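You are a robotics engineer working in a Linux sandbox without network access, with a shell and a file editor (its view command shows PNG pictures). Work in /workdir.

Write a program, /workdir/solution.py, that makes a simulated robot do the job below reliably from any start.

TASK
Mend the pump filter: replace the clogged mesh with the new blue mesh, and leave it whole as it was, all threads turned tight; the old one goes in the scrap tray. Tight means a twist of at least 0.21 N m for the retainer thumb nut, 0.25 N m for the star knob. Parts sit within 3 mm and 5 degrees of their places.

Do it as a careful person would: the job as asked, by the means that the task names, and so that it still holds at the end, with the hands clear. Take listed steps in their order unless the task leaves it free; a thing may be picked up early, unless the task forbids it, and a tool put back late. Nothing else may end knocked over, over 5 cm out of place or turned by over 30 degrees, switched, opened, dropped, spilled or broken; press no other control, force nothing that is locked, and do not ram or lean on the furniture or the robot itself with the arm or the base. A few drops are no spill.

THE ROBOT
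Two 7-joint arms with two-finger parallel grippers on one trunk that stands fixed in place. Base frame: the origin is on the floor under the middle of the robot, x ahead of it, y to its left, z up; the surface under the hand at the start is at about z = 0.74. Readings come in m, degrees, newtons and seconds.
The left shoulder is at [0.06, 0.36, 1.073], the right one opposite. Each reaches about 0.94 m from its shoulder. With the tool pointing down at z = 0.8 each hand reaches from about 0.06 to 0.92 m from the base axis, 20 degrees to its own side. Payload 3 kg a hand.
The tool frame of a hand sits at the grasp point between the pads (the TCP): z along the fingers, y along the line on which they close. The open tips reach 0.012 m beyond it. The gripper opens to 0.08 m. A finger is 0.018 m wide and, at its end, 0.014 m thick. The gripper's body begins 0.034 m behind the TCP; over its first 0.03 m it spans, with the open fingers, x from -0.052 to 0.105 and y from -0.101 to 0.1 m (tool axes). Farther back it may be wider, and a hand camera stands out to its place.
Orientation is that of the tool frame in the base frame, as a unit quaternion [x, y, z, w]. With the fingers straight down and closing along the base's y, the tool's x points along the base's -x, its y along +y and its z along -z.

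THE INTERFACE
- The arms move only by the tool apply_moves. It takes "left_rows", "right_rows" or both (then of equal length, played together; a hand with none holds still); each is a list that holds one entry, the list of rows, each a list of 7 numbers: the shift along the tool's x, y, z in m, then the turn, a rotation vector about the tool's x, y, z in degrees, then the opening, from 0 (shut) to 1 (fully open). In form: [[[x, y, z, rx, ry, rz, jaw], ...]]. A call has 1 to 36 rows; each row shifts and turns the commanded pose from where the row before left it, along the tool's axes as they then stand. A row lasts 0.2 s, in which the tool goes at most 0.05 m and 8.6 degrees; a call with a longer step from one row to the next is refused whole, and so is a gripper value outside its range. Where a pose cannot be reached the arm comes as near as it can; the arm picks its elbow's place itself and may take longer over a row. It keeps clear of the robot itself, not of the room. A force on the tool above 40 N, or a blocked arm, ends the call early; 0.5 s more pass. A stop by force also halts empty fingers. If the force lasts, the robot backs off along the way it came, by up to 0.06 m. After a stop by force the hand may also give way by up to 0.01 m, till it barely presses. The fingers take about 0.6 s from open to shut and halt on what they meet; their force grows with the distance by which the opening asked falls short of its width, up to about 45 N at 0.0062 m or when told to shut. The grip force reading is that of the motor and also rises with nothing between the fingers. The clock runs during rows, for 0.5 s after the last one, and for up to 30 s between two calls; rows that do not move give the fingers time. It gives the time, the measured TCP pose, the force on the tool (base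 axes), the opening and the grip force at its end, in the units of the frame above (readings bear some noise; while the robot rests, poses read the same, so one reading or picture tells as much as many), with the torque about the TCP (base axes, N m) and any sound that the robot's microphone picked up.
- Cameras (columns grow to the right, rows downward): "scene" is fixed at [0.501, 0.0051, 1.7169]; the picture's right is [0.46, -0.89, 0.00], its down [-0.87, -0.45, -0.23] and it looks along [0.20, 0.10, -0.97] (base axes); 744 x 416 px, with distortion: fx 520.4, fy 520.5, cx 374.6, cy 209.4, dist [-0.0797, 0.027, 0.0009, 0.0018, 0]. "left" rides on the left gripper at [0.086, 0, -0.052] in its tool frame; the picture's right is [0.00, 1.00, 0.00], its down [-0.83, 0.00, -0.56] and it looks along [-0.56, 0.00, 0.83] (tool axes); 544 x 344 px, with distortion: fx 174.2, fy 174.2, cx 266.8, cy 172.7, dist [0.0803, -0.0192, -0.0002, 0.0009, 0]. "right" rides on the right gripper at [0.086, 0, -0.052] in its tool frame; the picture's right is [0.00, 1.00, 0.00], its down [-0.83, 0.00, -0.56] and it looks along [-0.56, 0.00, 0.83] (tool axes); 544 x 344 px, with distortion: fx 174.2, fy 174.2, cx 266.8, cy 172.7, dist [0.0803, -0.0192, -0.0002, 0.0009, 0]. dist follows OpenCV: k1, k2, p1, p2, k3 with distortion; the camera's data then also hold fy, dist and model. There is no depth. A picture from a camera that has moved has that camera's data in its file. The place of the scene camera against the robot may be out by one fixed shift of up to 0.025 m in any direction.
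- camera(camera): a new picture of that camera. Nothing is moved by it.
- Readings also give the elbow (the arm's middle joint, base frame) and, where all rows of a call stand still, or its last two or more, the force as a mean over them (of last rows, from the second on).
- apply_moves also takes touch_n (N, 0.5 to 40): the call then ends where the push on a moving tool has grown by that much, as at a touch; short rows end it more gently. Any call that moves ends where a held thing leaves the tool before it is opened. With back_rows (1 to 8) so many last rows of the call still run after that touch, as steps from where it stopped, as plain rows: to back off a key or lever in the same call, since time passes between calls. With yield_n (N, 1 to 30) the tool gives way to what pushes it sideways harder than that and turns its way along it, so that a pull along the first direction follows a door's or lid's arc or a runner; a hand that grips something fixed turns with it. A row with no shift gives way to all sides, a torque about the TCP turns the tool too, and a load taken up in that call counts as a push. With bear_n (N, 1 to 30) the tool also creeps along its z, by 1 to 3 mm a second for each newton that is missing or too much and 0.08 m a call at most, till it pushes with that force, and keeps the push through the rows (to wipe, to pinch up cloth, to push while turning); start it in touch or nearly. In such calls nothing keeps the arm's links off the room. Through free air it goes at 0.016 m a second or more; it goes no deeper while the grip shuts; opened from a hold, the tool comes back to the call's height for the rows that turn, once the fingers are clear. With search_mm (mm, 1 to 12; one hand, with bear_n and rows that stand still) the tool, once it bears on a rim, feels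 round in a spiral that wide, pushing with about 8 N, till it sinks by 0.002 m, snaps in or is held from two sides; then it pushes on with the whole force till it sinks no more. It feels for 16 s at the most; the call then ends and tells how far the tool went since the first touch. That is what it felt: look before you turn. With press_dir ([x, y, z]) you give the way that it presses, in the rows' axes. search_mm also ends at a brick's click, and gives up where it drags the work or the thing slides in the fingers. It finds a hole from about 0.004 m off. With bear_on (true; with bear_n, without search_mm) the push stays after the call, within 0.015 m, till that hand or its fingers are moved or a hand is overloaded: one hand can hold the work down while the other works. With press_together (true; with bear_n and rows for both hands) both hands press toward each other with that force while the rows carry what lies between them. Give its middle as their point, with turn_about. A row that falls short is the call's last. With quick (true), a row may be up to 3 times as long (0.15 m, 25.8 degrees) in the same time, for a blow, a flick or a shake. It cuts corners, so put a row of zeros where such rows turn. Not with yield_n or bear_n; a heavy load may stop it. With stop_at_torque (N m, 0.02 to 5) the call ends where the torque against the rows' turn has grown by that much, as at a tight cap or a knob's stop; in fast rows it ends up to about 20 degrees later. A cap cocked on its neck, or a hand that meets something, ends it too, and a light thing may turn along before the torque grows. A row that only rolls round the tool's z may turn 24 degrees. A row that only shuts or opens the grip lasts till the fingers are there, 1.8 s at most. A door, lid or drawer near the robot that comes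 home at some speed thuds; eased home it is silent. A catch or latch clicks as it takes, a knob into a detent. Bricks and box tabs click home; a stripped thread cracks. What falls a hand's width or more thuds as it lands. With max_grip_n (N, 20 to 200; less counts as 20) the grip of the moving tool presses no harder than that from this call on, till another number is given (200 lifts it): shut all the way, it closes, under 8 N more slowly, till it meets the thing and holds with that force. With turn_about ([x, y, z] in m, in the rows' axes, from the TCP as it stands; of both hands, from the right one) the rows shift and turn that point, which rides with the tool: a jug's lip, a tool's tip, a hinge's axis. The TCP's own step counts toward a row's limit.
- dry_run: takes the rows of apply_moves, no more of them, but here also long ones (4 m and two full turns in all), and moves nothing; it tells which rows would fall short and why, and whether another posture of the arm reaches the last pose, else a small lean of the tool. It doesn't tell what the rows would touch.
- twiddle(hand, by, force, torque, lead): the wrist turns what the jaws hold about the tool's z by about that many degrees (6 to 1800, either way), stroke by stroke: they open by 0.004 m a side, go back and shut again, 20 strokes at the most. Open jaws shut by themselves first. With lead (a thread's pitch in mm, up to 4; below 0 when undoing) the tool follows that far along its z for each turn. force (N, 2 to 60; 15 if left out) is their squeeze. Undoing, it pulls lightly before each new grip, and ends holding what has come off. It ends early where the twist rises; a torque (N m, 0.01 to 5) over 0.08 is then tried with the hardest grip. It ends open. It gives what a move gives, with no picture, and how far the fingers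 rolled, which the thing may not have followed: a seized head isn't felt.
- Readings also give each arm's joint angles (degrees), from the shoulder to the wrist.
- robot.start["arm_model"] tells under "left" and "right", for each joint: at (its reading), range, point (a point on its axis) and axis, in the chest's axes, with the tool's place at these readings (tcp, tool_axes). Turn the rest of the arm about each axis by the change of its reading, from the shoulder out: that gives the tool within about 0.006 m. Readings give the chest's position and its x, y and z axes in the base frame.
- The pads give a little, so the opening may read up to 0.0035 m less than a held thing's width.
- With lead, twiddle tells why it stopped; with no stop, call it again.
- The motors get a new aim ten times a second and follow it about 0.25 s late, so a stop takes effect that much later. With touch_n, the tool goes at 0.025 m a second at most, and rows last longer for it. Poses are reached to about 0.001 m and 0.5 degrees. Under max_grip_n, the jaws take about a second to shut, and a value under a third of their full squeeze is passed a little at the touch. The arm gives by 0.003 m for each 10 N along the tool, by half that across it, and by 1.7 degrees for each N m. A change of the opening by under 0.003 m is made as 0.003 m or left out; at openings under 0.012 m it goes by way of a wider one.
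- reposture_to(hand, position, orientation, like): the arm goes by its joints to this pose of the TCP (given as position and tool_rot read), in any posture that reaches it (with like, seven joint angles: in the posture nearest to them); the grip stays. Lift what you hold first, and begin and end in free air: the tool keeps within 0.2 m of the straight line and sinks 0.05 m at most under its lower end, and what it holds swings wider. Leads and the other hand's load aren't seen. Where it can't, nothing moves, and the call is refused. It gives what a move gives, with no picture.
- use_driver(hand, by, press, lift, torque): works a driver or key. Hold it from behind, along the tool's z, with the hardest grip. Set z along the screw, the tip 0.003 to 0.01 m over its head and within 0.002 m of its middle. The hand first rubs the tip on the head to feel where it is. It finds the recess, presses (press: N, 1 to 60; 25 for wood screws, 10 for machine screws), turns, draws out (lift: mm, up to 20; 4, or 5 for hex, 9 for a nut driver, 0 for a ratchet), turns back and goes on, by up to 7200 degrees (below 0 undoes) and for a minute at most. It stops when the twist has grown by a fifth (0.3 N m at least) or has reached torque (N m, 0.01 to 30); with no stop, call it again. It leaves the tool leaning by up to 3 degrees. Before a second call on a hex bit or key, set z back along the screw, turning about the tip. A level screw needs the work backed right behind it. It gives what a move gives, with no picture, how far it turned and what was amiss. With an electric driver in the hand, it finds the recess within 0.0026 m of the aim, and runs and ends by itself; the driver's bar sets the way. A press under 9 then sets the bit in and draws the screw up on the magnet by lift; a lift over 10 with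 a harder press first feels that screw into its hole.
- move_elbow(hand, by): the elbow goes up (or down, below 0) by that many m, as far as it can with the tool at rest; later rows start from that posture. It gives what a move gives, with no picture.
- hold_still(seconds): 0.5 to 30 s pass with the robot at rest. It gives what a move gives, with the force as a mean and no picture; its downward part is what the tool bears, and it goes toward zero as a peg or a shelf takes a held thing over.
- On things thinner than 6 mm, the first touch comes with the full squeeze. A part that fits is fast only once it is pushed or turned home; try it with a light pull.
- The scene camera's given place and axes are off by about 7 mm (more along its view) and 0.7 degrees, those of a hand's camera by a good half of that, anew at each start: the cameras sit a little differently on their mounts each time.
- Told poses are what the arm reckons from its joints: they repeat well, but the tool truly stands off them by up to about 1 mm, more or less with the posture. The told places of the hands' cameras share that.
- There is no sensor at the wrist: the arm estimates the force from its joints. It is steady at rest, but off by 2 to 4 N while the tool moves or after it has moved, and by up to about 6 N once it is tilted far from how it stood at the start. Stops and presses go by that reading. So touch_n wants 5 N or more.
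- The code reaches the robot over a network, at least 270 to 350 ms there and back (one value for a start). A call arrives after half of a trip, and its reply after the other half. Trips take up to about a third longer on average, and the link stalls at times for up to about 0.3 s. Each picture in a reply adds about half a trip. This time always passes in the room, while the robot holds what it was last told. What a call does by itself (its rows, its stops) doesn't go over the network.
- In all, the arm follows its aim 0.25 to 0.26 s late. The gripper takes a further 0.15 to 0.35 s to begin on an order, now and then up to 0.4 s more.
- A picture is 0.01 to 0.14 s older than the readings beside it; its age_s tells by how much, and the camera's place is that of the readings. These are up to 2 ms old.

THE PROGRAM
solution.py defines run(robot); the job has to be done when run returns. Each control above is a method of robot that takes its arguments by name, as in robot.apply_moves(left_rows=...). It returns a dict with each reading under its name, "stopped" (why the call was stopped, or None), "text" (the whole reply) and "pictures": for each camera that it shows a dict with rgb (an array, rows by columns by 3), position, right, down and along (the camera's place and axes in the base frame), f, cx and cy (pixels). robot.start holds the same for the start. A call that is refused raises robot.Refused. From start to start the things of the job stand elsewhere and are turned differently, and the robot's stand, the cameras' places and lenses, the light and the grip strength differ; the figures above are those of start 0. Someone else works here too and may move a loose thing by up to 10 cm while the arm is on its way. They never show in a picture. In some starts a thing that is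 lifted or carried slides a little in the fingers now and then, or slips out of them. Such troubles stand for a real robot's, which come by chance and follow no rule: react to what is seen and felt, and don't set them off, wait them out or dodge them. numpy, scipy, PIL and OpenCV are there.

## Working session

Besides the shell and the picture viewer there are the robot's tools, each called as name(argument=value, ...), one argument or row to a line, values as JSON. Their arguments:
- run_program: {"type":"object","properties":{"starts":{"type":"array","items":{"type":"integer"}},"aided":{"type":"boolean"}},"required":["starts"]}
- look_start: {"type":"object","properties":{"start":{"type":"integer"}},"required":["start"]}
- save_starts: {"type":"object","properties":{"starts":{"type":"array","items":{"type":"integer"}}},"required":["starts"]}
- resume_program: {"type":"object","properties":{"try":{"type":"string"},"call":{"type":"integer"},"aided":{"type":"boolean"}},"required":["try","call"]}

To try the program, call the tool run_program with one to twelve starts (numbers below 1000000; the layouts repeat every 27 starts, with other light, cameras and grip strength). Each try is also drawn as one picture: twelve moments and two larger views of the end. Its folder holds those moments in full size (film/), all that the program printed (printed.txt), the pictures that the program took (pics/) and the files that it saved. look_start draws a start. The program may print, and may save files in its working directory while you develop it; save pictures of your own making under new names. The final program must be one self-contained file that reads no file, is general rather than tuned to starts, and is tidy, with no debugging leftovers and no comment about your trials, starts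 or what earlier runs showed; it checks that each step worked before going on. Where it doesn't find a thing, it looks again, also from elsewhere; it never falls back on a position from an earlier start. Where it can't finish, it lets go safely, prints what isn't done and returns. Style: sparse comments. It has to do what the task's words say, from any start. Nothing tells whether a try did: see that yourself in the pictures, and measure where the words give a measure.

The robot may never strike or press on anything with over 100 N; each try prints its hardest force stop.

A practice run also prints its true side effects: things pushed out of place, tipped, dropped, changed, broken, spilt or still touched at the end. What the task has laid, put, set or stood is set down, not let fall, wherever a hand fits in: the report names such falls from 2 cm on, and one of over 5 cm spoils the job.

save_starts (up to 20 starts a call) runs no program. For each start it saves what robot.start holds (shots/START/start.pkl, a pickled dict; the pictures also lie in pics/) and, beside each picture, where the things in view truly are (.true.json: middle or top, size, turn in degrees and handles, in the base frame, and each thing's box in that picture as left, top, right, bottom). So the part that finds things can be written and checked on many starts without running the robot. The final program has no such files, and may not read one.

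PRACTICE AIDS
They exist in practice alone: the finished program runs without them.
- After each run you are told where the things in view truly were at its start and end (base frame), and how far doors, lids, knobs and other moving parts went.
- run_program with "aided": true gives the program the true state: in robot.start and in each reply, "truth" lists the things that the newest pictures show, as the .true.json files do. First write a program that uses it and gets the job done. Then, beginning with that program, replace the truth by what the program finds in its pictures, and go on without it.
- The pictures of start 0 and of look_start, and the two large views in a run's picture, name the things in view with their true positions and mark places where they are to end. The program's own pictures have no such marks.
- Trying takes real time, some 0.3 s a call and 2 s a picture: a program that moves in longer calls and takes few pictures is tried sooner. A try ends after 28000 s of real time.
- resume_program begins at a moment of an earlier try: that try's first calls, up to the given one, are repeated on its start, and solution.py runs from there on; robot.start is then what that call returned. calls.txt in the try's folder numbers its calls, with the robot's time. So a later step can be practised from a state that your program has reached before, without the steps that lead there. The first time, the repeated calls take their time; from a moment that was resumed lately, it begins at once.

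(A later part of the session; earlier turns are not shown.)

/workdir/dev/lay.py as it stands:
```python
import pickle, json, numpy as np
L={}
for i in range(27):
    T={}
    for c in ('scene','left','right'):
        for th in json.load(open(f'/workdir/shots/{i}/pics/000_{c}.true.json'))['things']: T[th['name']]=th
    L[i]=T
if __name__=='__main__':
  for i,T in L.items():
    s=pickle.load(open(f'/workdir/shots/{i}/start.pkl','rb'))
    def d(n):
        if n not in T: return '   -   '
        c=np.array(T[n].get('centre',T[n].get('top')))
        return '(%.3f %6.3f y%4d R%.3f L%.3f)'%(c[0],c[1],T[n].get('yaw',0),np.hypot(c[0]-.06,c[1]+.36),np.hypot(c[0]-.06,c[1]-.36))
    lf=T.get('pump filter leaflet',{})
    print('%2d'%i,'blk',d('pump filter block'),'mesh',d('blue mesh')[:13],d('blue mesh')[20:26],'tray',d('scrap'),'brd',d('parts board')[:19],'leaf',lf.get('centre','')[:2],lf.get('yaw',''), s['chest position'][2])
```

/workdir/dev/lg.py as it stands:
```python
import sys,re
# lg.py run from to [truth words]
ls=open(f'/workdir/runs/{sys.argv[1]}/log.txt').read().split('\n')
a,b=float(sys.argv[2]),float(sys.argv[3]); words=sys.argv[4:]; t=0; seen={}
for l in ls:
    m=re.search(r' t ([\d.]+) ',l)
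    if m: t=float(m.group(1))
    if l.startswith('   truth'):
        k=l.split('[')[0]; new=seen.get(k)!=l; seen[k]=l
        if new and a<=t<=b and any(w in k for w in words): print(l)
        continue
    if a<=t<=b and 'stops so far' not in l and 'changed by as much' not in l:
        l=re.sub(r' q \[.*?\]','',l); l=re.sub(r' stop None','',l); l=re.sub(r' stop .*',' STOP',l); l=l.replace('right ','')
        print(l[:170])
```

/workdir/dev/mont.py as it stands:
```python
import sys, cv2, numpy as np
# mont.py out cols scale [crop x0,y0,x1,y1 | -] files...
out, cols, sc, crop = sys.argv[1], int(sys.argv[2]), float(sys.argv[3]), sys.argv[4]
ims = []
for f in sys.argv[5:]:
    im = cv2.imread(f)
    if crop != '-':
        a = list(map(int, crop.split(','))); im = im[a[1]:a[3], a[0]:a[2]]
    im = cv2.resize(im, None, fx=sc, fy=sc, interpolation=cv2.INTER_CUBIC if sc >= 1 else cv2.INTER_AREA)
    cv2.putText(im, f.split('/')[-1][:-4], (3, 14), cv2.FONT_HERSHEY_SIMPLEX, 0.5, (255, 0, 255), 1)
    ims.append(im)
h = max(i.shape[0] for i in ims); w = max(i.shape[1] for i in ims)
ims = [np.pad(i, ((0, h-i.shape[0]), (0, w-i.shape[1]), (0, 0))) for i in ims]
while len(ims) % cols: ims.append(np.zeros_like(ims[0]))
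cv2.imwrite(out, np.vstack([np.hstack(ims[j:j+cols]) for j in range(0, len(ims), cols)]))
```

View /workdir/start0/pics/000_scene.png

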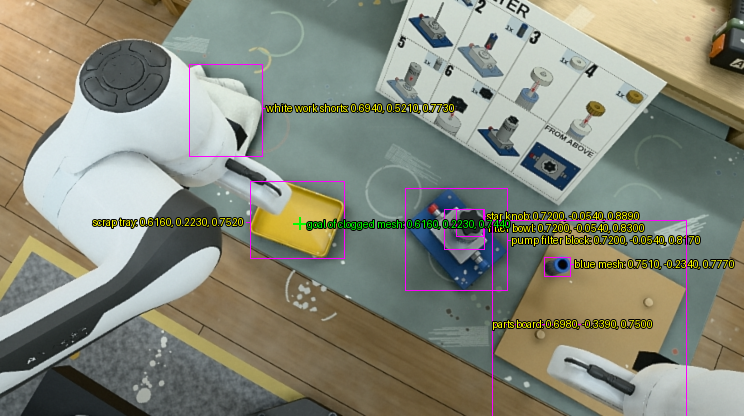

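```bash
cd /workdir; python3 dev/lay.py; ls runs/006_start0 | head -150 | tr '\n' ' '; cat shots/0/pics/000_right.true.json | head -c 3000
```

```text
 0 blk (0.720 -0.054 y-112 R0.727 L0.779) mesh (0.751 -0.234 R0.702 tray (0.616  0.223 y -82 R0.806 L0.573) brd (0.698 -0.339 y -92 leaf   1.073
 1 blk (0.786 -0.056 y -62 R0.787 L0.837) mesh (0.720 -0.316 R0.661 tray (0.753  0.171 y -86 R0.873 L0.718) brd    -    leaf   1.0731
 2 blk (0.816 -0.168 y-110 R0.780 L0.922) mesh (0.841 -0.331 R0.782 tray (0.831  0.159 y-109 R0.929 L0.797) brd    -    leaf   1.0728
 3 blk (0.705 -0.208 y-112 R0.663 L0.859) mesh (0.711 -0.357 R0.651 tray (0.819  0.092 y -66 R0.883 L0.805) brd (0.789 -0.470 y -90 leaf   1.0728
 4 blk (0.737 -0.120 y -63 R0.718 L0.830) mesh (0.803 -0.338 R0.743 tray (0.760  0.114 y-107 R0.845 L0.742) brd (0.780 -0.446 y -87 leaf   1.073
 5 blk (0.720 -0.191 y -45 R0.681 L0.860) mesh (0.588 -0.480 R0.541 tray (0.776  0.089 y-127 R0.845 L0.766) brd    -    leaf   1.0732
 6 blk (0.724 -0.192 y-137 R0.685 L0.863) mesh (0.633 -0.447 R0.580 tray (0.770  0.151 y -81 R0.875 L0.740) brd    -    leaf   1.0733
 7 blk (0.773 -0.020 y -56 R0.790 L0.808) mesh (0.678 -0.266 R0.625 tray (0.695  0.247 y -70 R0.878 L0.645) brd (0.710 -0.357 y -86 leaf   1.0731
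 8 blk (0.769  0.009 y -41 R0.799 L0.791) mesh (0.796 -0.231 R0.747 tray (0.840  0.232 y -57 R0.979 L0.790) brd (0.818 -0.305 y -77 leaf   1.0731
 9 blk (0.768 -0.093 y-109 R0.757 L0.841) mesh (0.690 -0.299 R0.633 tray (0.775  0.147 y-127 R0.877 L0.746) brd (0.690 -0.413 y -89 leaf   1.0728
10 blk (0.791 -0.027 y -49 R0.803 L0.827) mesh (0.695 -0.259 R0.643 tray (0.811  0.275 y-113 R0.983 L0.756) brd (0.827 -0.294 y -98 leaf   1.0731
11 blk (0.784 -0.129 y-126 R0.760 L0.874) mesh (0.725 -0.363 R0.665 tray (0.799  0.208 y-114 R0.932 L0.754) brd    -    leaf   1.0731
12 blk (0.791 -0.092 y -91 R0.779 L0.859) mesh (0.807 -0.336 R0.747 tray (0.845  0.129 y-120 R0.925 L0.818) brd    -    leaf   1.0731
13 blk (0.723 -0.001 y -36 R0.754 L0.755) mesh (0.666 -0.246 R0.617 tray (0.854  0.293 y -88 R1.028 L0.797) brd (0.766 -0.273 y -96 leaf   1.0731
14 blk (0.729 -0.063 y -66 R0.732 L0.792) mesh (0.692 -0.372 R0.632 tray (0.786  0.178 y -84 R0.904 L0.748) brd (0.695 -0.427 y -93 leaf   1.0728
15 blk (0.734 -0.173 y-103 R0.699 L0.859) mesh (0.639 -0.336 R0.579 tray (0.660  0.201 y -72 R0.821 L0.621) brd (0.691 -0.430 y -88 leaf   1.073
16 blk (0.797 -0.074 y-119 R0.791 L0.855) mesh (0.821 -0.363 R0.761 tray (0.913  0.147 y-105 R0.992 L0.879) brd    -    leaf   1.073
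17 blk (0.690 -0.078 y -54 R0.690 L0.767) mesh (0.664 -0.235 R0.617 tray (0.647  0.219 y-101 R0.825 L0.604) brd (0.708 -0.363 y -96 leaf   1.0729
18 blk (0.796 -0.135 y -65 R0.770 L0.887) mesh (0.854 -0.351 R0.794 tray (0.738  0.138 y -57 R0.841 L0.713) brd (0.781 -0.458 y -97 leaf   1.0728
19 blk (0.744 -0.058 y -65 R0.748 L0.802) mesh (0.578 -0.341 R0.518 tray (0.832  0.164 y -76 R0.933 L0.796) brd (0.718 -0.361 y -74 leaf   1.0732
20 blk (0.699  0.014 y-127 R0.740 L0.727) mesh (0.676 -0.247 R0.626 tray (0.733  0.242 y-105 R0.903 L0.683) brd    -    leaf   1.073
21 blk (0.693  0.037 y -40 R0.747 L0.711) mesh (0.559 -0.209 R0.521 tray (0.623  0.242 y -88 R0.824 L0.575) brd (0.733 -0.253 y -93 leaf   1.0728
22 blk (0.762 -0.124 y -85 R0.741 L0.853) mesh (0.674 -0.489 R0.627 tray (0.760  0.161 y -78 R0.873 L0.728) brd    -    leaf   1.0731
23 blk (0.752 -0.089 y-105 R0.743 L0.825) mesh (0.703 -0.294 R0.646 tray (0.689  0.177 y -83 R0.827 L0.655) brd (0.722 -0.347 y -95 leaf   1.0727
24 blk (0.812 -0.150 y -71 R0.781 L0.909) mesh (0.660 -0.398 R0.601 tray (0.861  0.100 y -88 R0.924 L0.842) brd    -    leaf   1.0731
25 blk (0.700 -0.195 y -77 R0.661 L0.847) mesh (0.737 -0.395 R0.678 tray (0.691  0.121 y-103 R0.793 L0.675) brd (0.694 -0.472 y -91 leaf   1.073
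26 blk (0.708 -0.144 y -43 R0.683 L0.821) mesh (0.697 -0.296 R0.640 tray (0.694  0.112 y -81 R0.790 L0.681) brd (0.713 -0.457 y -94 leaf   1.073
calls.txt film film.png log.txt pics printed.txt solution.py x_bare0.pkl x_bare0.png x_bare1.pkl x_bare1.png x_bare2.pkl x_bare2.png x_blue1.pkl x_blue1.png x_blue2.pkl x_blue2.png x_blue3.pkl x_blue3.png x_blue_held.pkl x_blue_held.png x_blue_in.pkl x_blue_in.png x_blue_low.pkl x_blue_low.png x_blue_over.pkl x_blue_over.png x_bowl_down.pkl x_bowl_down.png x_bowl_off.pkl x_bowl_off.png x_bowl_on.pkl x_bowl_on.png x_bowl_parked1.pkl x_bowl_parked1.png x_bowl_parked2.pkl x_bowl_parked2.png x_cal0.pkl x_cal0.png x_cal1.pkl x_cal1.png x_cal2.pkl x_cal2.png x_cal3.pkl x_cal3.png x_cal4.pkl x_cal4.png x_knob_down.pkl x_knob_down.png x_knob_free.pkl x_knob_free.png x_knob_off.pkl x_knob_off.png x_knob_parked1.pkl x_knob_parked1.png x_knob_parked2.pkl x_knob_parked2.png x_nut_again.pkl x_nut_again.png x_nut_down.pkl x_nut_down.png x_nut_free.pkl x_nut_free.png x_nut_low.pkl x_nut_low.png x_nut_off.pkl x_nut_off.png x_nut_on.pkl x_nut_on.png x_nut_over.pkl x_nut_over.png x_nut_parked1.pkl x_nut_parked1.png x_nut_parked2.pkl x_nut_parked2.png x_nut_turn0.pkl x_nut_turn0.png x_nut_turn1.pkl x_nut_turn1.png x_nut_turn2.pkl x_nut_turn2.png x_old_lean1.pkl x_old_lean1.png x_old_lean2.pkl x_old_lean2.png x_old_lean3.pkl x_old_lean3.png x_old_lean4.pkl x_old_lean4.png x_old_lean5.pkl x_old_lean5.png x_old_left.pkl x_old_left.png x_old_on.pkl x_old_on.png x_old_tray.pkl x_old_tray.png x_ret_again.pkl x_ret_again.png x_ret_at.pkl x_ret_at.png x_ret_down.pkl x_ret_down.png x_ret_in.pkl x_ret_in.png x_ret_low.pkl x_ret_low.png x_ret_off.pkl x_ret_off.png x_ret_on.pkl x_ret_on.png x_ret_over.pkl x_ret_over.png x_ret_parked1.pkl x_ret_parked1.png x_ret_parked2.pkl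 x_ret_parked2.png x_ret_up.pkl x_ret_up.png x_shut.pkl x_shut.png {"time_s": 0.0, "things": [{"name": "pump filter block", "centre": [0.72, -0.054, 0.817], "size": [0.16, 0.11, 0.154], "yaw": -112.0, "tilt": 0, "foot_top_z": [0.74, 0.894], "box": [320, 141, 404, 194]}, {"name": "blue mesh", "centre": [0.751, -0.234, 0.777], "size": [0.028, 0.028, 0.058], "yaw": 110.0, "tilt": 0, "foot_top_z": [0.748, 0.806], "box": [281, 178, 295, 201]}, {"name": "filter bowl", "centre": [0.72, -0.054, 0.83], "size": [0.052, 0.052, 0.099], "yaw": -112.0, "tilt": 0, "foot_top_z": [0.781, 0.88], "box": [355, 171, 409, 222]}, {"name": "star knob", "centre": [0.72, -0.054, 0.889], "size": [0.042, 0.042, 0.019], "yaw": -112.0, "tilt": 0, "foot_top_z": [0.88, 0.899], "box": [382, 206, 413, 228]}, {"name": "scrap", "top": [0.616, 0.223, 0.744], "size": [0.144, 0.104], "yaw": -82.0}, {"name": "scrap tray", "centre": [0.616, 0.223, 0.752], "size": [0.15, 0.11, 0.025], "yaw": -82.0, "tilt": 0, "foot_top_z": [0.74, 0.765], "box": [463, 99, 551, 161]}, {"name": "parts board", "centre": [0.698, -0.339, 0.75], "size": [0.26, 0.28, 0.02], "yaw": -92.0, "tilt": 0, "foot_top_z": [0.74, 0.76], "box": [177, 101, 307, 208]}, {"name": "white work shorts", "centre": [0.694, 0.521, 0.773], "corners": [[0.775, 0.397, 0.743], [0.749, 0.626, 0.741], [0.601, 0.595, 0.774], [0.656, 0.372, 0.742]], "top_z": 0.855, "own_corners": [[0.648, 0.531, 0.741], [0.657, 0.402, 0.741], [0.761, 0.403, 0.746], [0.787, 0.551, 0.742]], "lies_open": 0.18, "neck": [0.714, 0.445, 0.741], "box": [540, 173, 551, 197]}]}
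```

```bash
cd /workdir; R=runs/006_start0; python3 dev/mont.py tmp/m1.png 3 1.0 - $R/x_cal0.png $R/x_cal1.png $R/x_cal2.png $R/x_cal3.png $R/x_knob_off.png $R/x_bowl_on.png $R/x_nut_on.png $R/x_ret_on.png $R/x_old_on.png $R/x_bare0.png $R/x_blue1.png $R/x_blue2.png
```

```text
(no output)
```

View /workdir/tmp/m1.png

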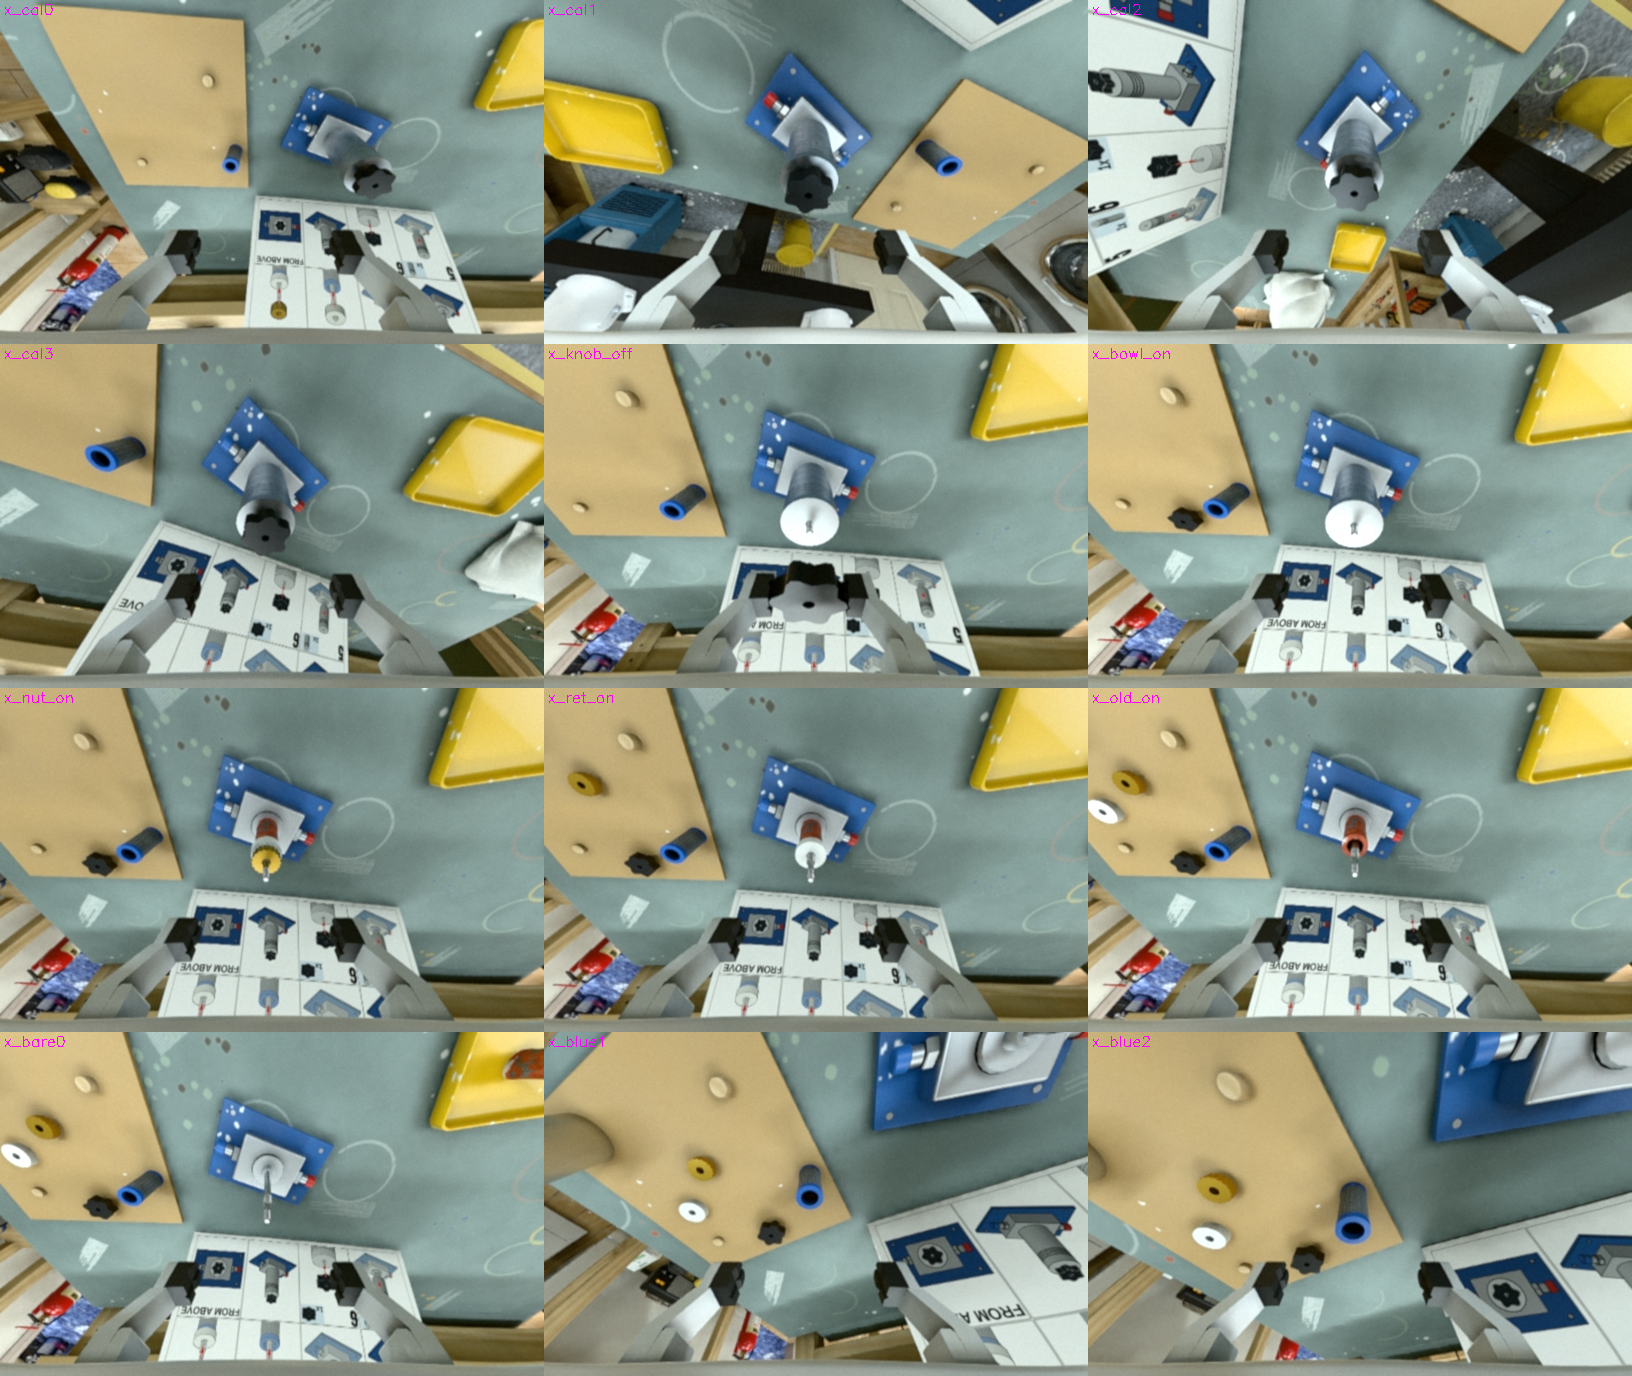

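```bash
cd /workdir; R=runs/006_start0; python3 dev/mont.py tmp/m1.png 4 2.4 180,150,350,344 $R/x_knob_off.png $R/x_bowl_off.png $R/x_nut_off.png $R/x_ret_off.png $R/x_blue_held.png $R/x_nut_free.png $R/x_ret_at.png $R/x_nut_low.png $R/x_knob_down.png $R/x_nut_down.png $R/x_ret_down.png $R/x_bowl_down.png; python3 -c "
import cv2
im=cv2.imread('runs/006_start0/x_bare1.png'); im2=cv2.imread('runs/006_start0/x_bare2.png')
import numpy as np
cv2.imwrite('tmp/m2.png', cv2.resize(np.hstack([im[:,120:420],im2[:,120:420]]),None,fx=2.8,fy=2.8,interpolation=cv2.INTER_CUBIC))"
```

```text
(no output)
```

View /workdir/tmp/m1.png

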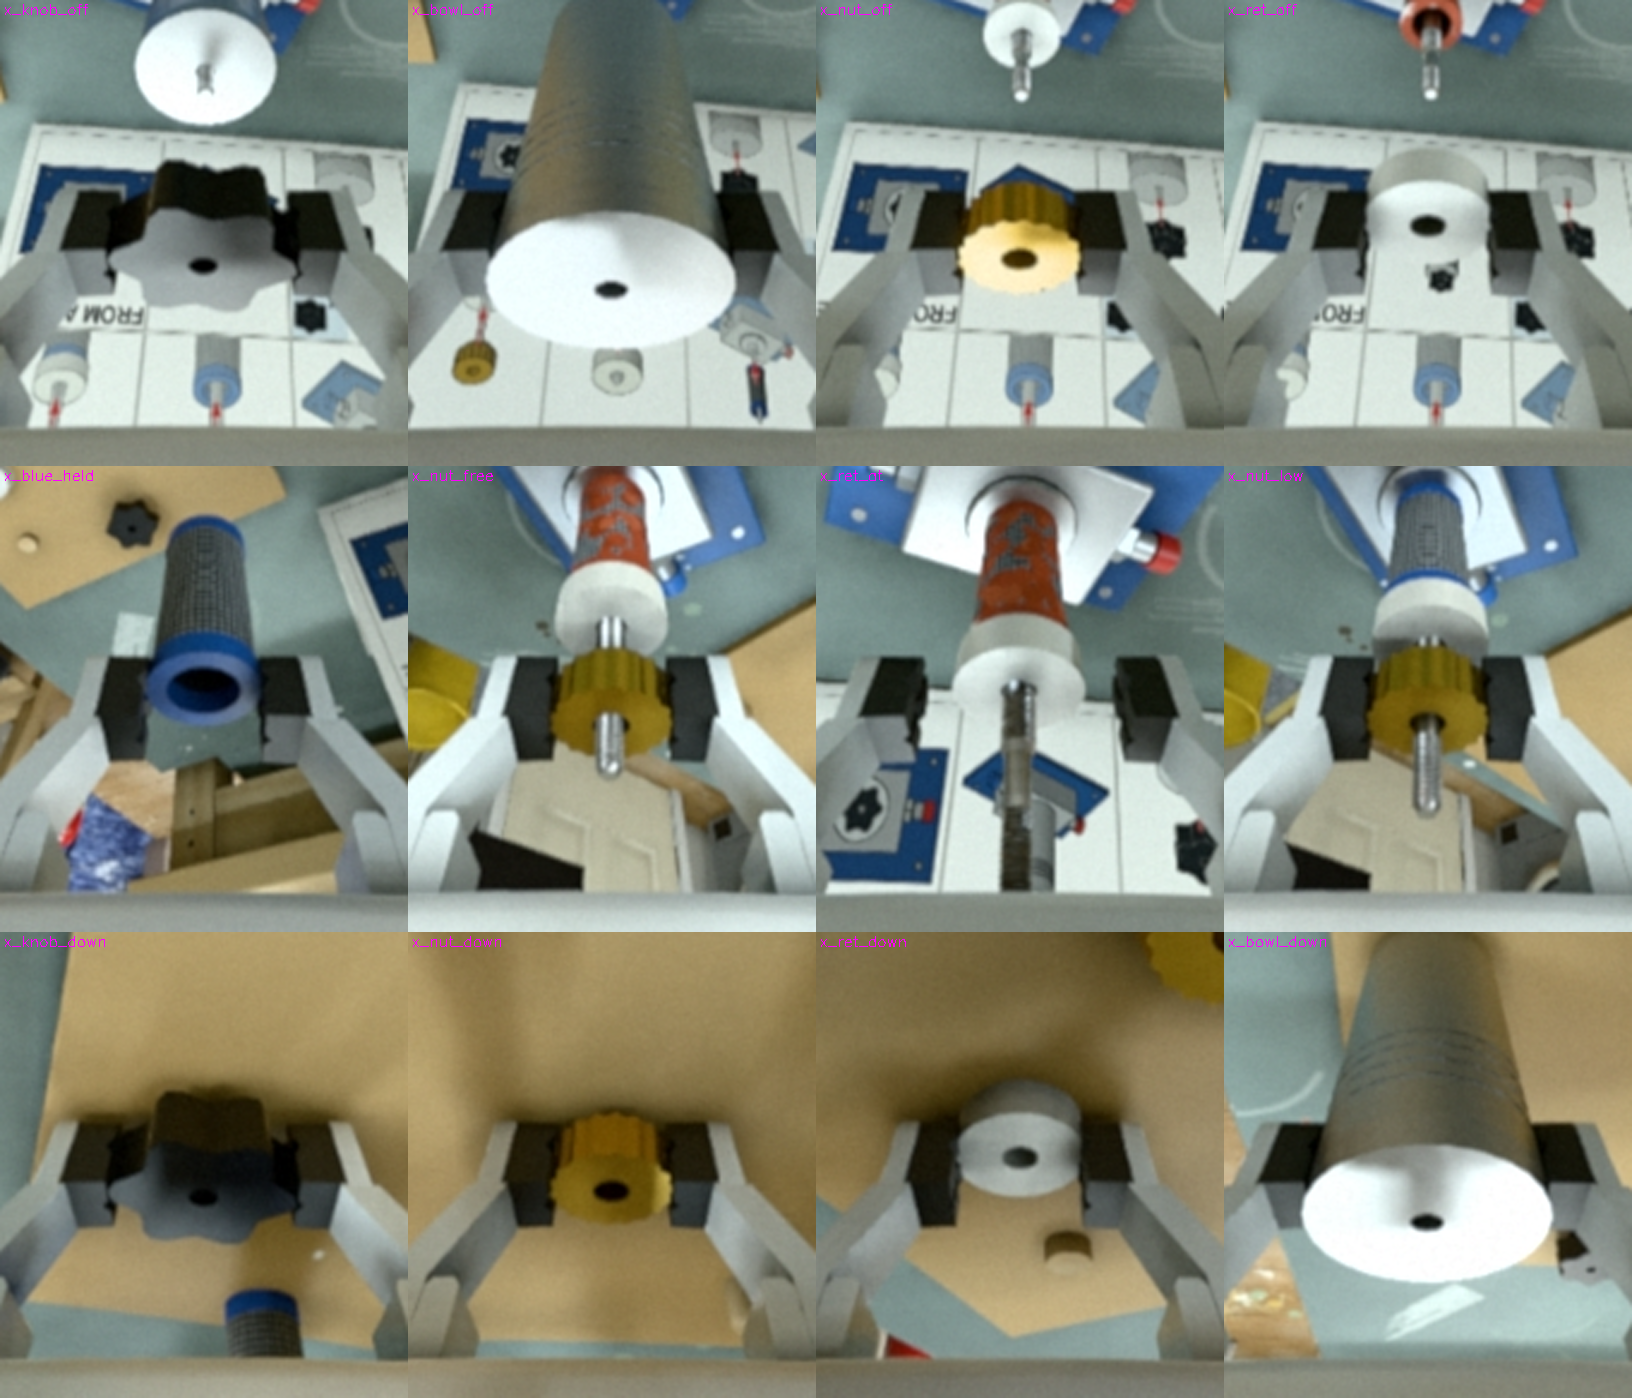

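View /workdir/tmp/m2.png

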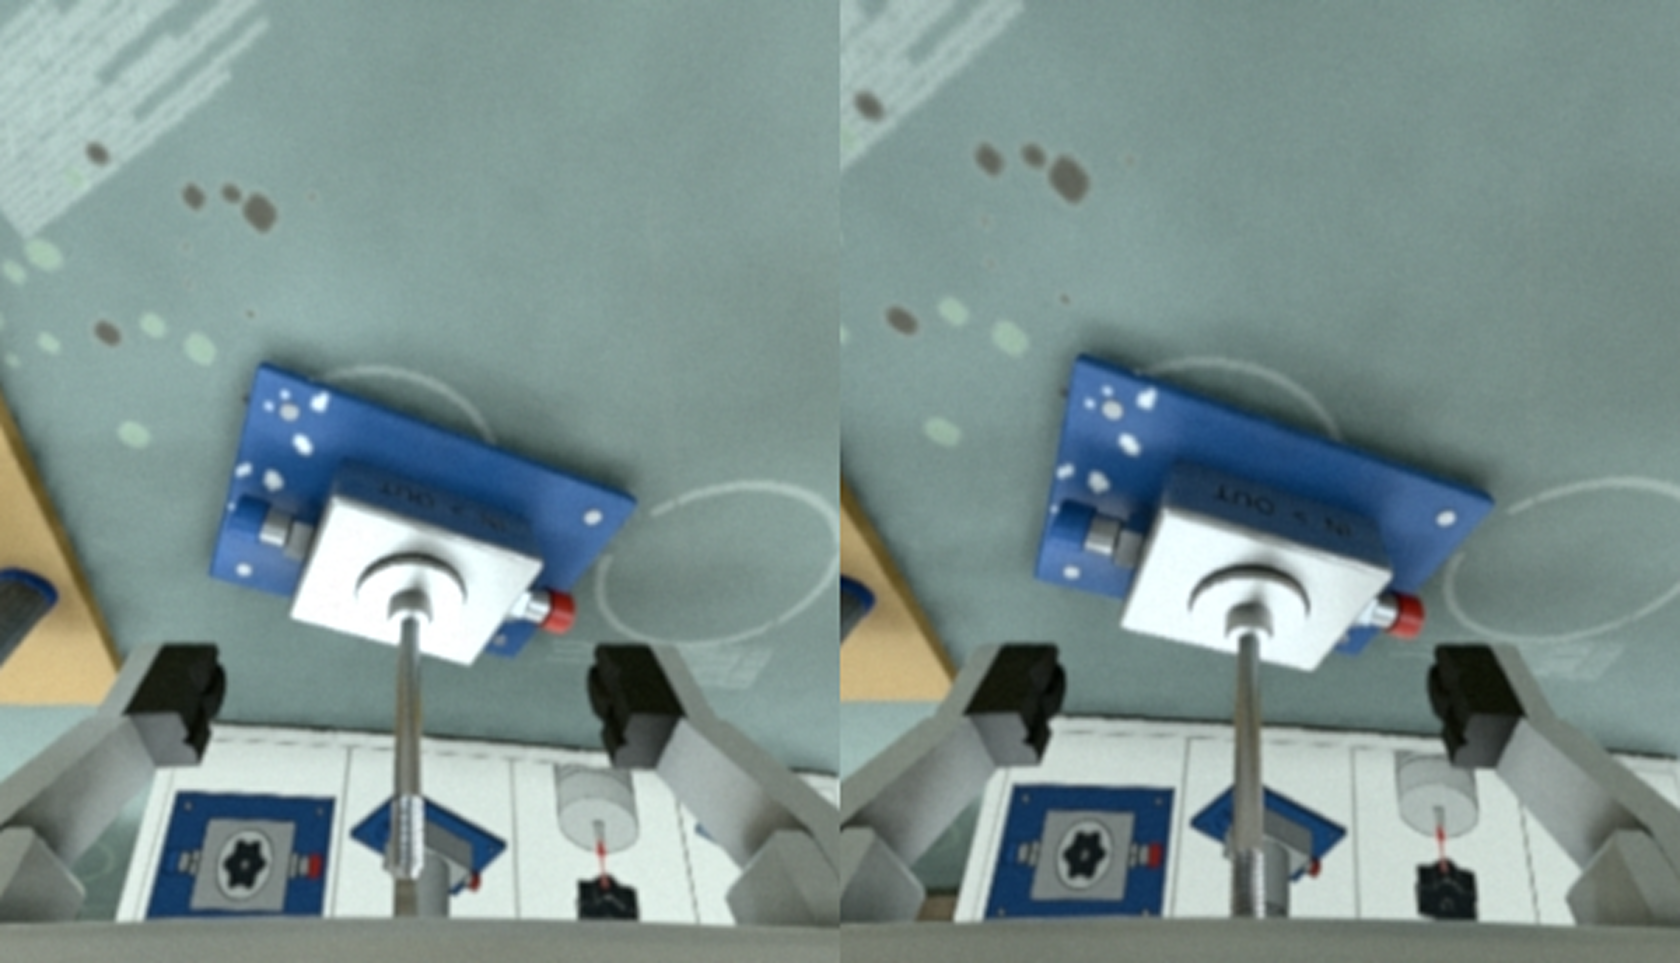

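```bash
cd /workdir; R=runs/006_start4; python3 dev/mont.py tmp/m1.png 3 1.0 - $R/x_bowl_on.png $R/x_bowl_off.png $R/x_bowl_down.png $R/x_bowl_parked2.png $R/x_nut_on.png $R/x_nut_parked2.png $R/x_ret_parked2.png $R/x_blue1.png $R/x_nut_again.png runs/006_start26/x_cal0.png runs/006_start26/x_blue1.png runs/006_start17/x_bowl_parked2.png; python3 dev/lg.py 006_start4 95 135 bowl knob blue | head -70
```

```text
[172] raw t 96.8 p [ 0.7367 -0.1205  0.9016] rot [-145.7   -0.3    0.2] F [-1.2, -2.0, 2.0] T [0.14, -0.26, -0.03] w 0.041 g 26.7
[176] move t 98.3 p [ 0.737  -0.1204  0.9078] rot [-145.8   -0.3    0.2] F [0.3, 0.4, 0.9] T [-0.17, -0.1, -0.07] w 0.041 g 26.7
knob strokes 8
   truth star knob [0.737, -0.12, 0.902] 177.0 0 [0.893, 0.912]
[180] move t 100.5 p [ 0.7371 -0.1199  0.9297] rot [-145.8   -0.3    0.2] F [-1.1, -2.0, 1.3] T [0.07, -0.18, -0.28] w 0.041 g 26.3
[182] move t 101.6 p [ 0.7366 -0.1203  0.9502] rot [-145.8   -0.3    0.2] F [0.6, -1.8, 0.9] T [0.08, -0.03, -0.1] w 0.041 g 27.0
[186] roll t 104.2 p [ 0.7372 -0.1204  0.9509] rot [ 0.7  0.3 -0.1] F [0.3, -2.5, 1.8] T [0.1, -0.17, -0.09] w 0.041 g 27.0
[188] move t 105.2 p [ 0.7374 -0.12    0.9498] rot [-0.8 -0.2  0.1] F [0.8, 1.3, 0.4] T [-0.22, 0.02, -0.04] w 0.041 g 26.6
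   truth star knob [0.738, -0.119, 0.944] -37.0 0 [0.935, 0.954]
[193] roll t 107.6 p [ 0.7366 -0.1199  0.9494] rot [90.   0.1 -0.2] F [-0.2, 1.0, 0.3] T [-0.16, -0.09, -0.08] w 0.0409 g 25.9
[198] move t 110.6 p [ 0.8003 -0.43    0.9491] rot [90.   0.1 -0.2] F [0.3, -0.8, 0.1] T [-0.06, 0.0, -0.08] w 0.0409 g 25.5
[201] move t 112.5 p [ 0.7987 -0.4287  0.7775] rot [90.2  0.   0. ] F [-0.3, -1.9, 0.2] T [0.15, -0.12, -0.14] w 0.0409 g 25.8
   truth star knob [0.799, -0.43, 0.758] 50.0 0 [0.748, 0.767]
[208] grip t 116.6 p [ 0.7991 -0.4302  0.7626] rot [90.  0.  0.] F [0.8, -1.5, 1.8] T [0.18, -0.03, -0.15] w 0.0678 g 0.2
[209] move t 117.8 p [ 0.7985 -0.4293  0.8029] rot [90.  0.  0.] F [0.6, -0.3, 2.5] T [-0.09, 0.05, -0.12] w 0.0678 g 0.0
   truth star knob [0.799, -0.43, 0.757] 50.0 0 [0.748, 0.767]
[211] move t 119.7 p [ 0.7991 -0.431   0.8626] rot [90.  -0.2  0. ] F [-0.5, -1.9, 0.5] T [0.02, -0.04, -0.01] w 0.0678 g 0.1
[213] move t 121.6 p [ 0.7991 -0.4299  0.95  ] rot [90.  -0.2  0. ] F [-0.9, -1.3, 2.5] T [0.0, -0.2, -0.07] w 0.0798 g 0.1
[215] roll t 123.3 p [ 0.799  -0.4305  0.9508] rot [-0.5 -0.1 -0.1] F [-2.6, -1.0, 1.4] T [-0.09, -0.24, -0.07] w 0.0798 g 0.1
[217] move t 126.3 p [ 0.7344 -0.1205  0.9506] rot [0.3 0.  0. ] F [-0.7, -0.4, 1.6] T [0.0, -0.23, -0.06] w 0.0798 g 0.0
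[220] move t 128.2 p [ 0.7367 -0.1189  0.8717] rot [ 0.5 -0.   0.1] F [-0.8, -1.8, 1.7] T [0.07, -0.19, -0.02] w 0.0798 g 0.0
[225] grip t 131.4 p [ 0.7367 -0.1192  0.872 ] rot [ 0.8 -0.   0.1] F [-1.4, -4.8, 1.4] T [0.21, -0.21, -0.13] w 0.0517 g 27.5
[231] move t 133.6 p [ 0.7367 -0.1193  0.8907] rot [ 0.8 -0.   0.1] F [-1.3, -0.1, -0.7] T [-0.08, -0.13, -0.16] w 0.0505 g 28.4
```

View /workdir/tmp/m1.png

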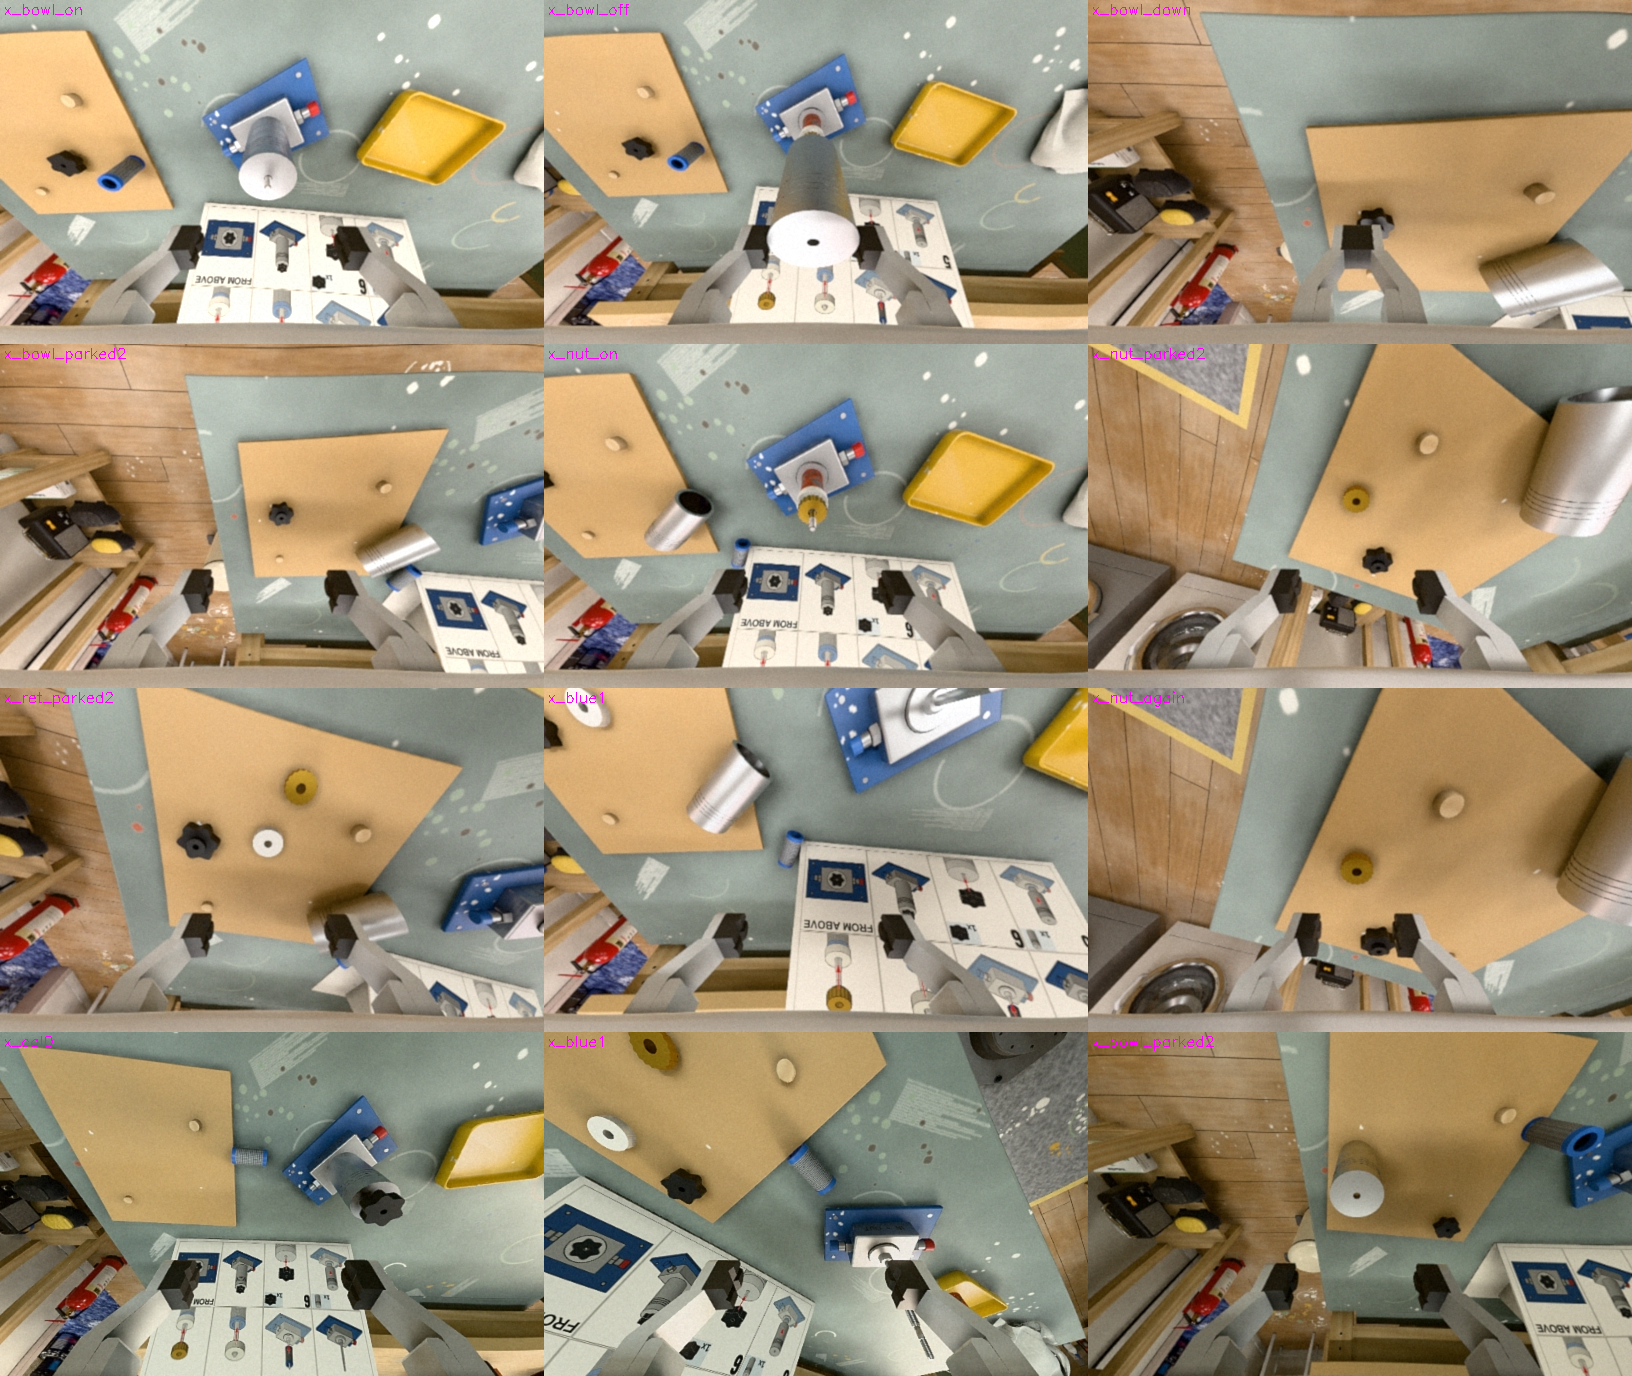

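```bash
cd /workdir; grep -n "dry" -r dev/*.py | head; grep -rn -i "dry" runs/*/printed.txt runs/*/calls.txt | head -20; python3 - <<'E'
import pickle, numpy as np
S=pickle.load(open('shots/0/start.pkl','rb'))
print(S.keys())
for h in ('left','right'):
    for k,v in S['arm_model'][h].items(): print(h,k,v)
print({k:(v if k!='rgb' else v.shape) for k,v in S['pictures']['right'].items()})
print(S['text'][:1500])
E
cat dev/handview.py
```

```text
dict_keys(['stopped', 'text', 'clock', 'left_position', 'left_tool_rot', 'left_wrist_force', 'left_wrist_torque', 'left_gripper_width', 'left_finger_force', 'left_joint angles', 'left_elbow', 'right_position', 'right_tool_rot', 'right_wrist_force', 'right_wrist_torque', 'right_gripper_width', 'right_finger_force', 'right_joint angles', 'right_elbow', 'chest position', 'chest axes', 'pictures', 'arm_model'])
left at [8.01, -1.59, 2.46, 122.99, 0.07, 58.63, 10.44]
left range [[-164.0, 164.0], [-99.0, 99.0], [-164.0, 164.0], [6.0, 174.0], [-164.0, 164.0], [-33.0, 179.0], [-209.0, 119.0]]
left point [[0.06, 0.36, 0.0], [0.06, 0.36, 0.0], [0.0513, 0.3612, 0.3159], [0.1324, 0.3462, 0.3182], [0.497, 0.279, 0.1885], [0.497, 0.279, 0.1885], [0.5835, 0.2631, 0.0815]]
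left axis [[0.0, 0.0, -1.0], [0.1394, 0.9902, 0.0], [0.0275, -0.0039, -0.9996], [0.1818, 0.9833, 0.0012], [-0.8395, 0.1545, 0.5209], [0.1811, 0.9835, 0.0002], [0.0004, -0.0002, 1.0]]
left slides [False, False, False, False, False, False, False]
left tcp [0.5835, 0.2631, -0.0185]
left tool_axes [[-1.0, -0.0001, 0.0004], [-0.0001, 1.0, 0.0002], [-0.0004, 0.0002, -1.0]]
right at [5.27, -5.45, 3.03, 126.33, 0.33, 59.12, 8.1]
right range [[-164.0, 164.0], [-99.0, 99.0], [-164.0, 164.0], [6.0, 174.0], [-164.0, 164.0], [-33.0, 179.0], [-209.0, 119.0]]
right point [[0.06, -0.36, 0.0], [0.06, -0.36, 0.0], [0.0301, -0.3628, 0.3146], [0.1114, -0.3509, 0.3224], [0.4795, -0.2979, 0.1961], [0.4795, -0.2979, 0.1961], [0.5666, -0.2855, 0.0891]]
right axis [[0.0, 0.0, 1.0], [-0.0918, 0.9958, 0.0], [-0.0946, -0.0087, 0.9955], [-0.144, 0.9896, -0.005], [0.8496, 0.1211, -0.5133], [-0.1411, 0.99, -0.0001], [0.0, -0.0001, -1.0]]
right slides [False, False, False, False, False, False, False]
right tcp [0.5666, -0.2855, -0.0109]
right tool_axes [[-1.0, -0.0002, 0.0], [-0.0002, 1.0, -0.0001], [0.0, -0.0001, -1.0]]
{'position': array([ 0.479 , -0.2863,  1.1144]), 'right': array([ 7.0e-04,  1.0e+00, -1.6e-03]), 'down': array([8.268e-01, 3.000e-04, 5.624e-01]), 'along': array([ 0.5624, -0.0018, -0.8268]), 'f': 174.2, 'cx': 266.8, 'cy': 172.7, 'fy': 174.2, 'dist': array([ 0.0803, -0.0192, -0.0002,  0.0009,  0.    ]), 'model': 'radial', 'age_s': 0.02, 'rgb': (344, 544, 3)}
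clock: 0.0
left_position: [0.5835, 0.2632, 1.0545]
left_tool_rot: [0.0, 1.0, 0.0, 0.0]
left_wrist_force: [0.0, 0.1, 0.0]
left_wrist_torque: [0.0, 0.0, -0.01]
left_gripper_width: 0.0799
left_finger_force: 0.1
left_joint angles: [8.0, -1.6, 2.5, 123.0, 0.1, 58.6, 10.4]
left_elbow: [0.1318, 0.3461, 1.3911]
right_position: [0.5666, -0.2855, 1.0621]
right_tool_rot: [0.0, 1.0, 0.0, 0.0]
right_wrist_force: [-0.2, -0.1, -0.2]
right_wrist_torque: [0.0, -0.02, 0.01]
right_gripper_width: 0.0799
right_finger_force: 0.1
right_joint angles: [5.3, -5.5, 3.0, 126.3, 0.3, 59.1, 8.1]
right_elbow: [0.1109, -0.351, 1.3949]
chest position: [-0.0002, 0.0002, 1.073]
chest axes: [[1.0, 0.0, 0.0], [0.0, 1.0, 0.0], [0.0, 0.0, 1.0]]
import pickle, numpy as np, cv2
from scipy.spatial.transform import Rotation as Rot
outs=[]
for i in range(27):
    s=pickle.load(open(f'/workdir/shots/{i}/start.pkl','rb')); c=s['pictures']['scene']
    p=np.array(s['right_position']); R=Rot.from_quat(s['right_tool_rot']).as_matrix()
    d=p-c['position']
    if np.linalg.norm(d)>0.75 or abs(d[2])>0.2 or abs(d[1])<0.4: continue
    xs=np.arange(-0.08,0.14,0.0004); zs=np.arange(-0.15,0.03,0.0004)
    X,Z=np.meshgrid(xs,zs)
    P=p+np.stack([X,0*X,Z],-1)@R.T
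    M=np.array([c['right'],c['down'],c['along']])
    q=((P-c['position'])@M.T).reshape(-1,3)
    K=np.array([[c['f'],0,c['cx']],[0,c['fy'],c['cy']],[0,0,1]])
    uv,_=cv2.projectPoints(q,np.zeros(3),np.zeros(3),K,c['dist']); uv=uv.reshape(X.shape+(2,)).astype(np.float32)
    im=cv2.remap(c['rgb'][:,:,::-1].copy(),uv[...,0],uv[...,1],cv2.INTER_CUBIC)
    for x in np.arange(-0.08,0.14,0.02):
        for z in np.arange(-0.14,0.03,0.02): cv2.circle(im,(int((x+0.08)/0.0004),int((z+0.15)/0.0004)),2,(0,0,255) if abs(x)>1e-6 and abs(z)>1e-6 else (0,255,0),-1)
    print(i,d); outs.append(im)
outs=outs[:6]
while len(outs)%3: outs.append(outs[0]*0)
cv2.imwrite('/workdir/tmp/a.png',np.vstack([np.hstack(outs[j:j+3]) for j in range(0,len(outs),3)]))
```

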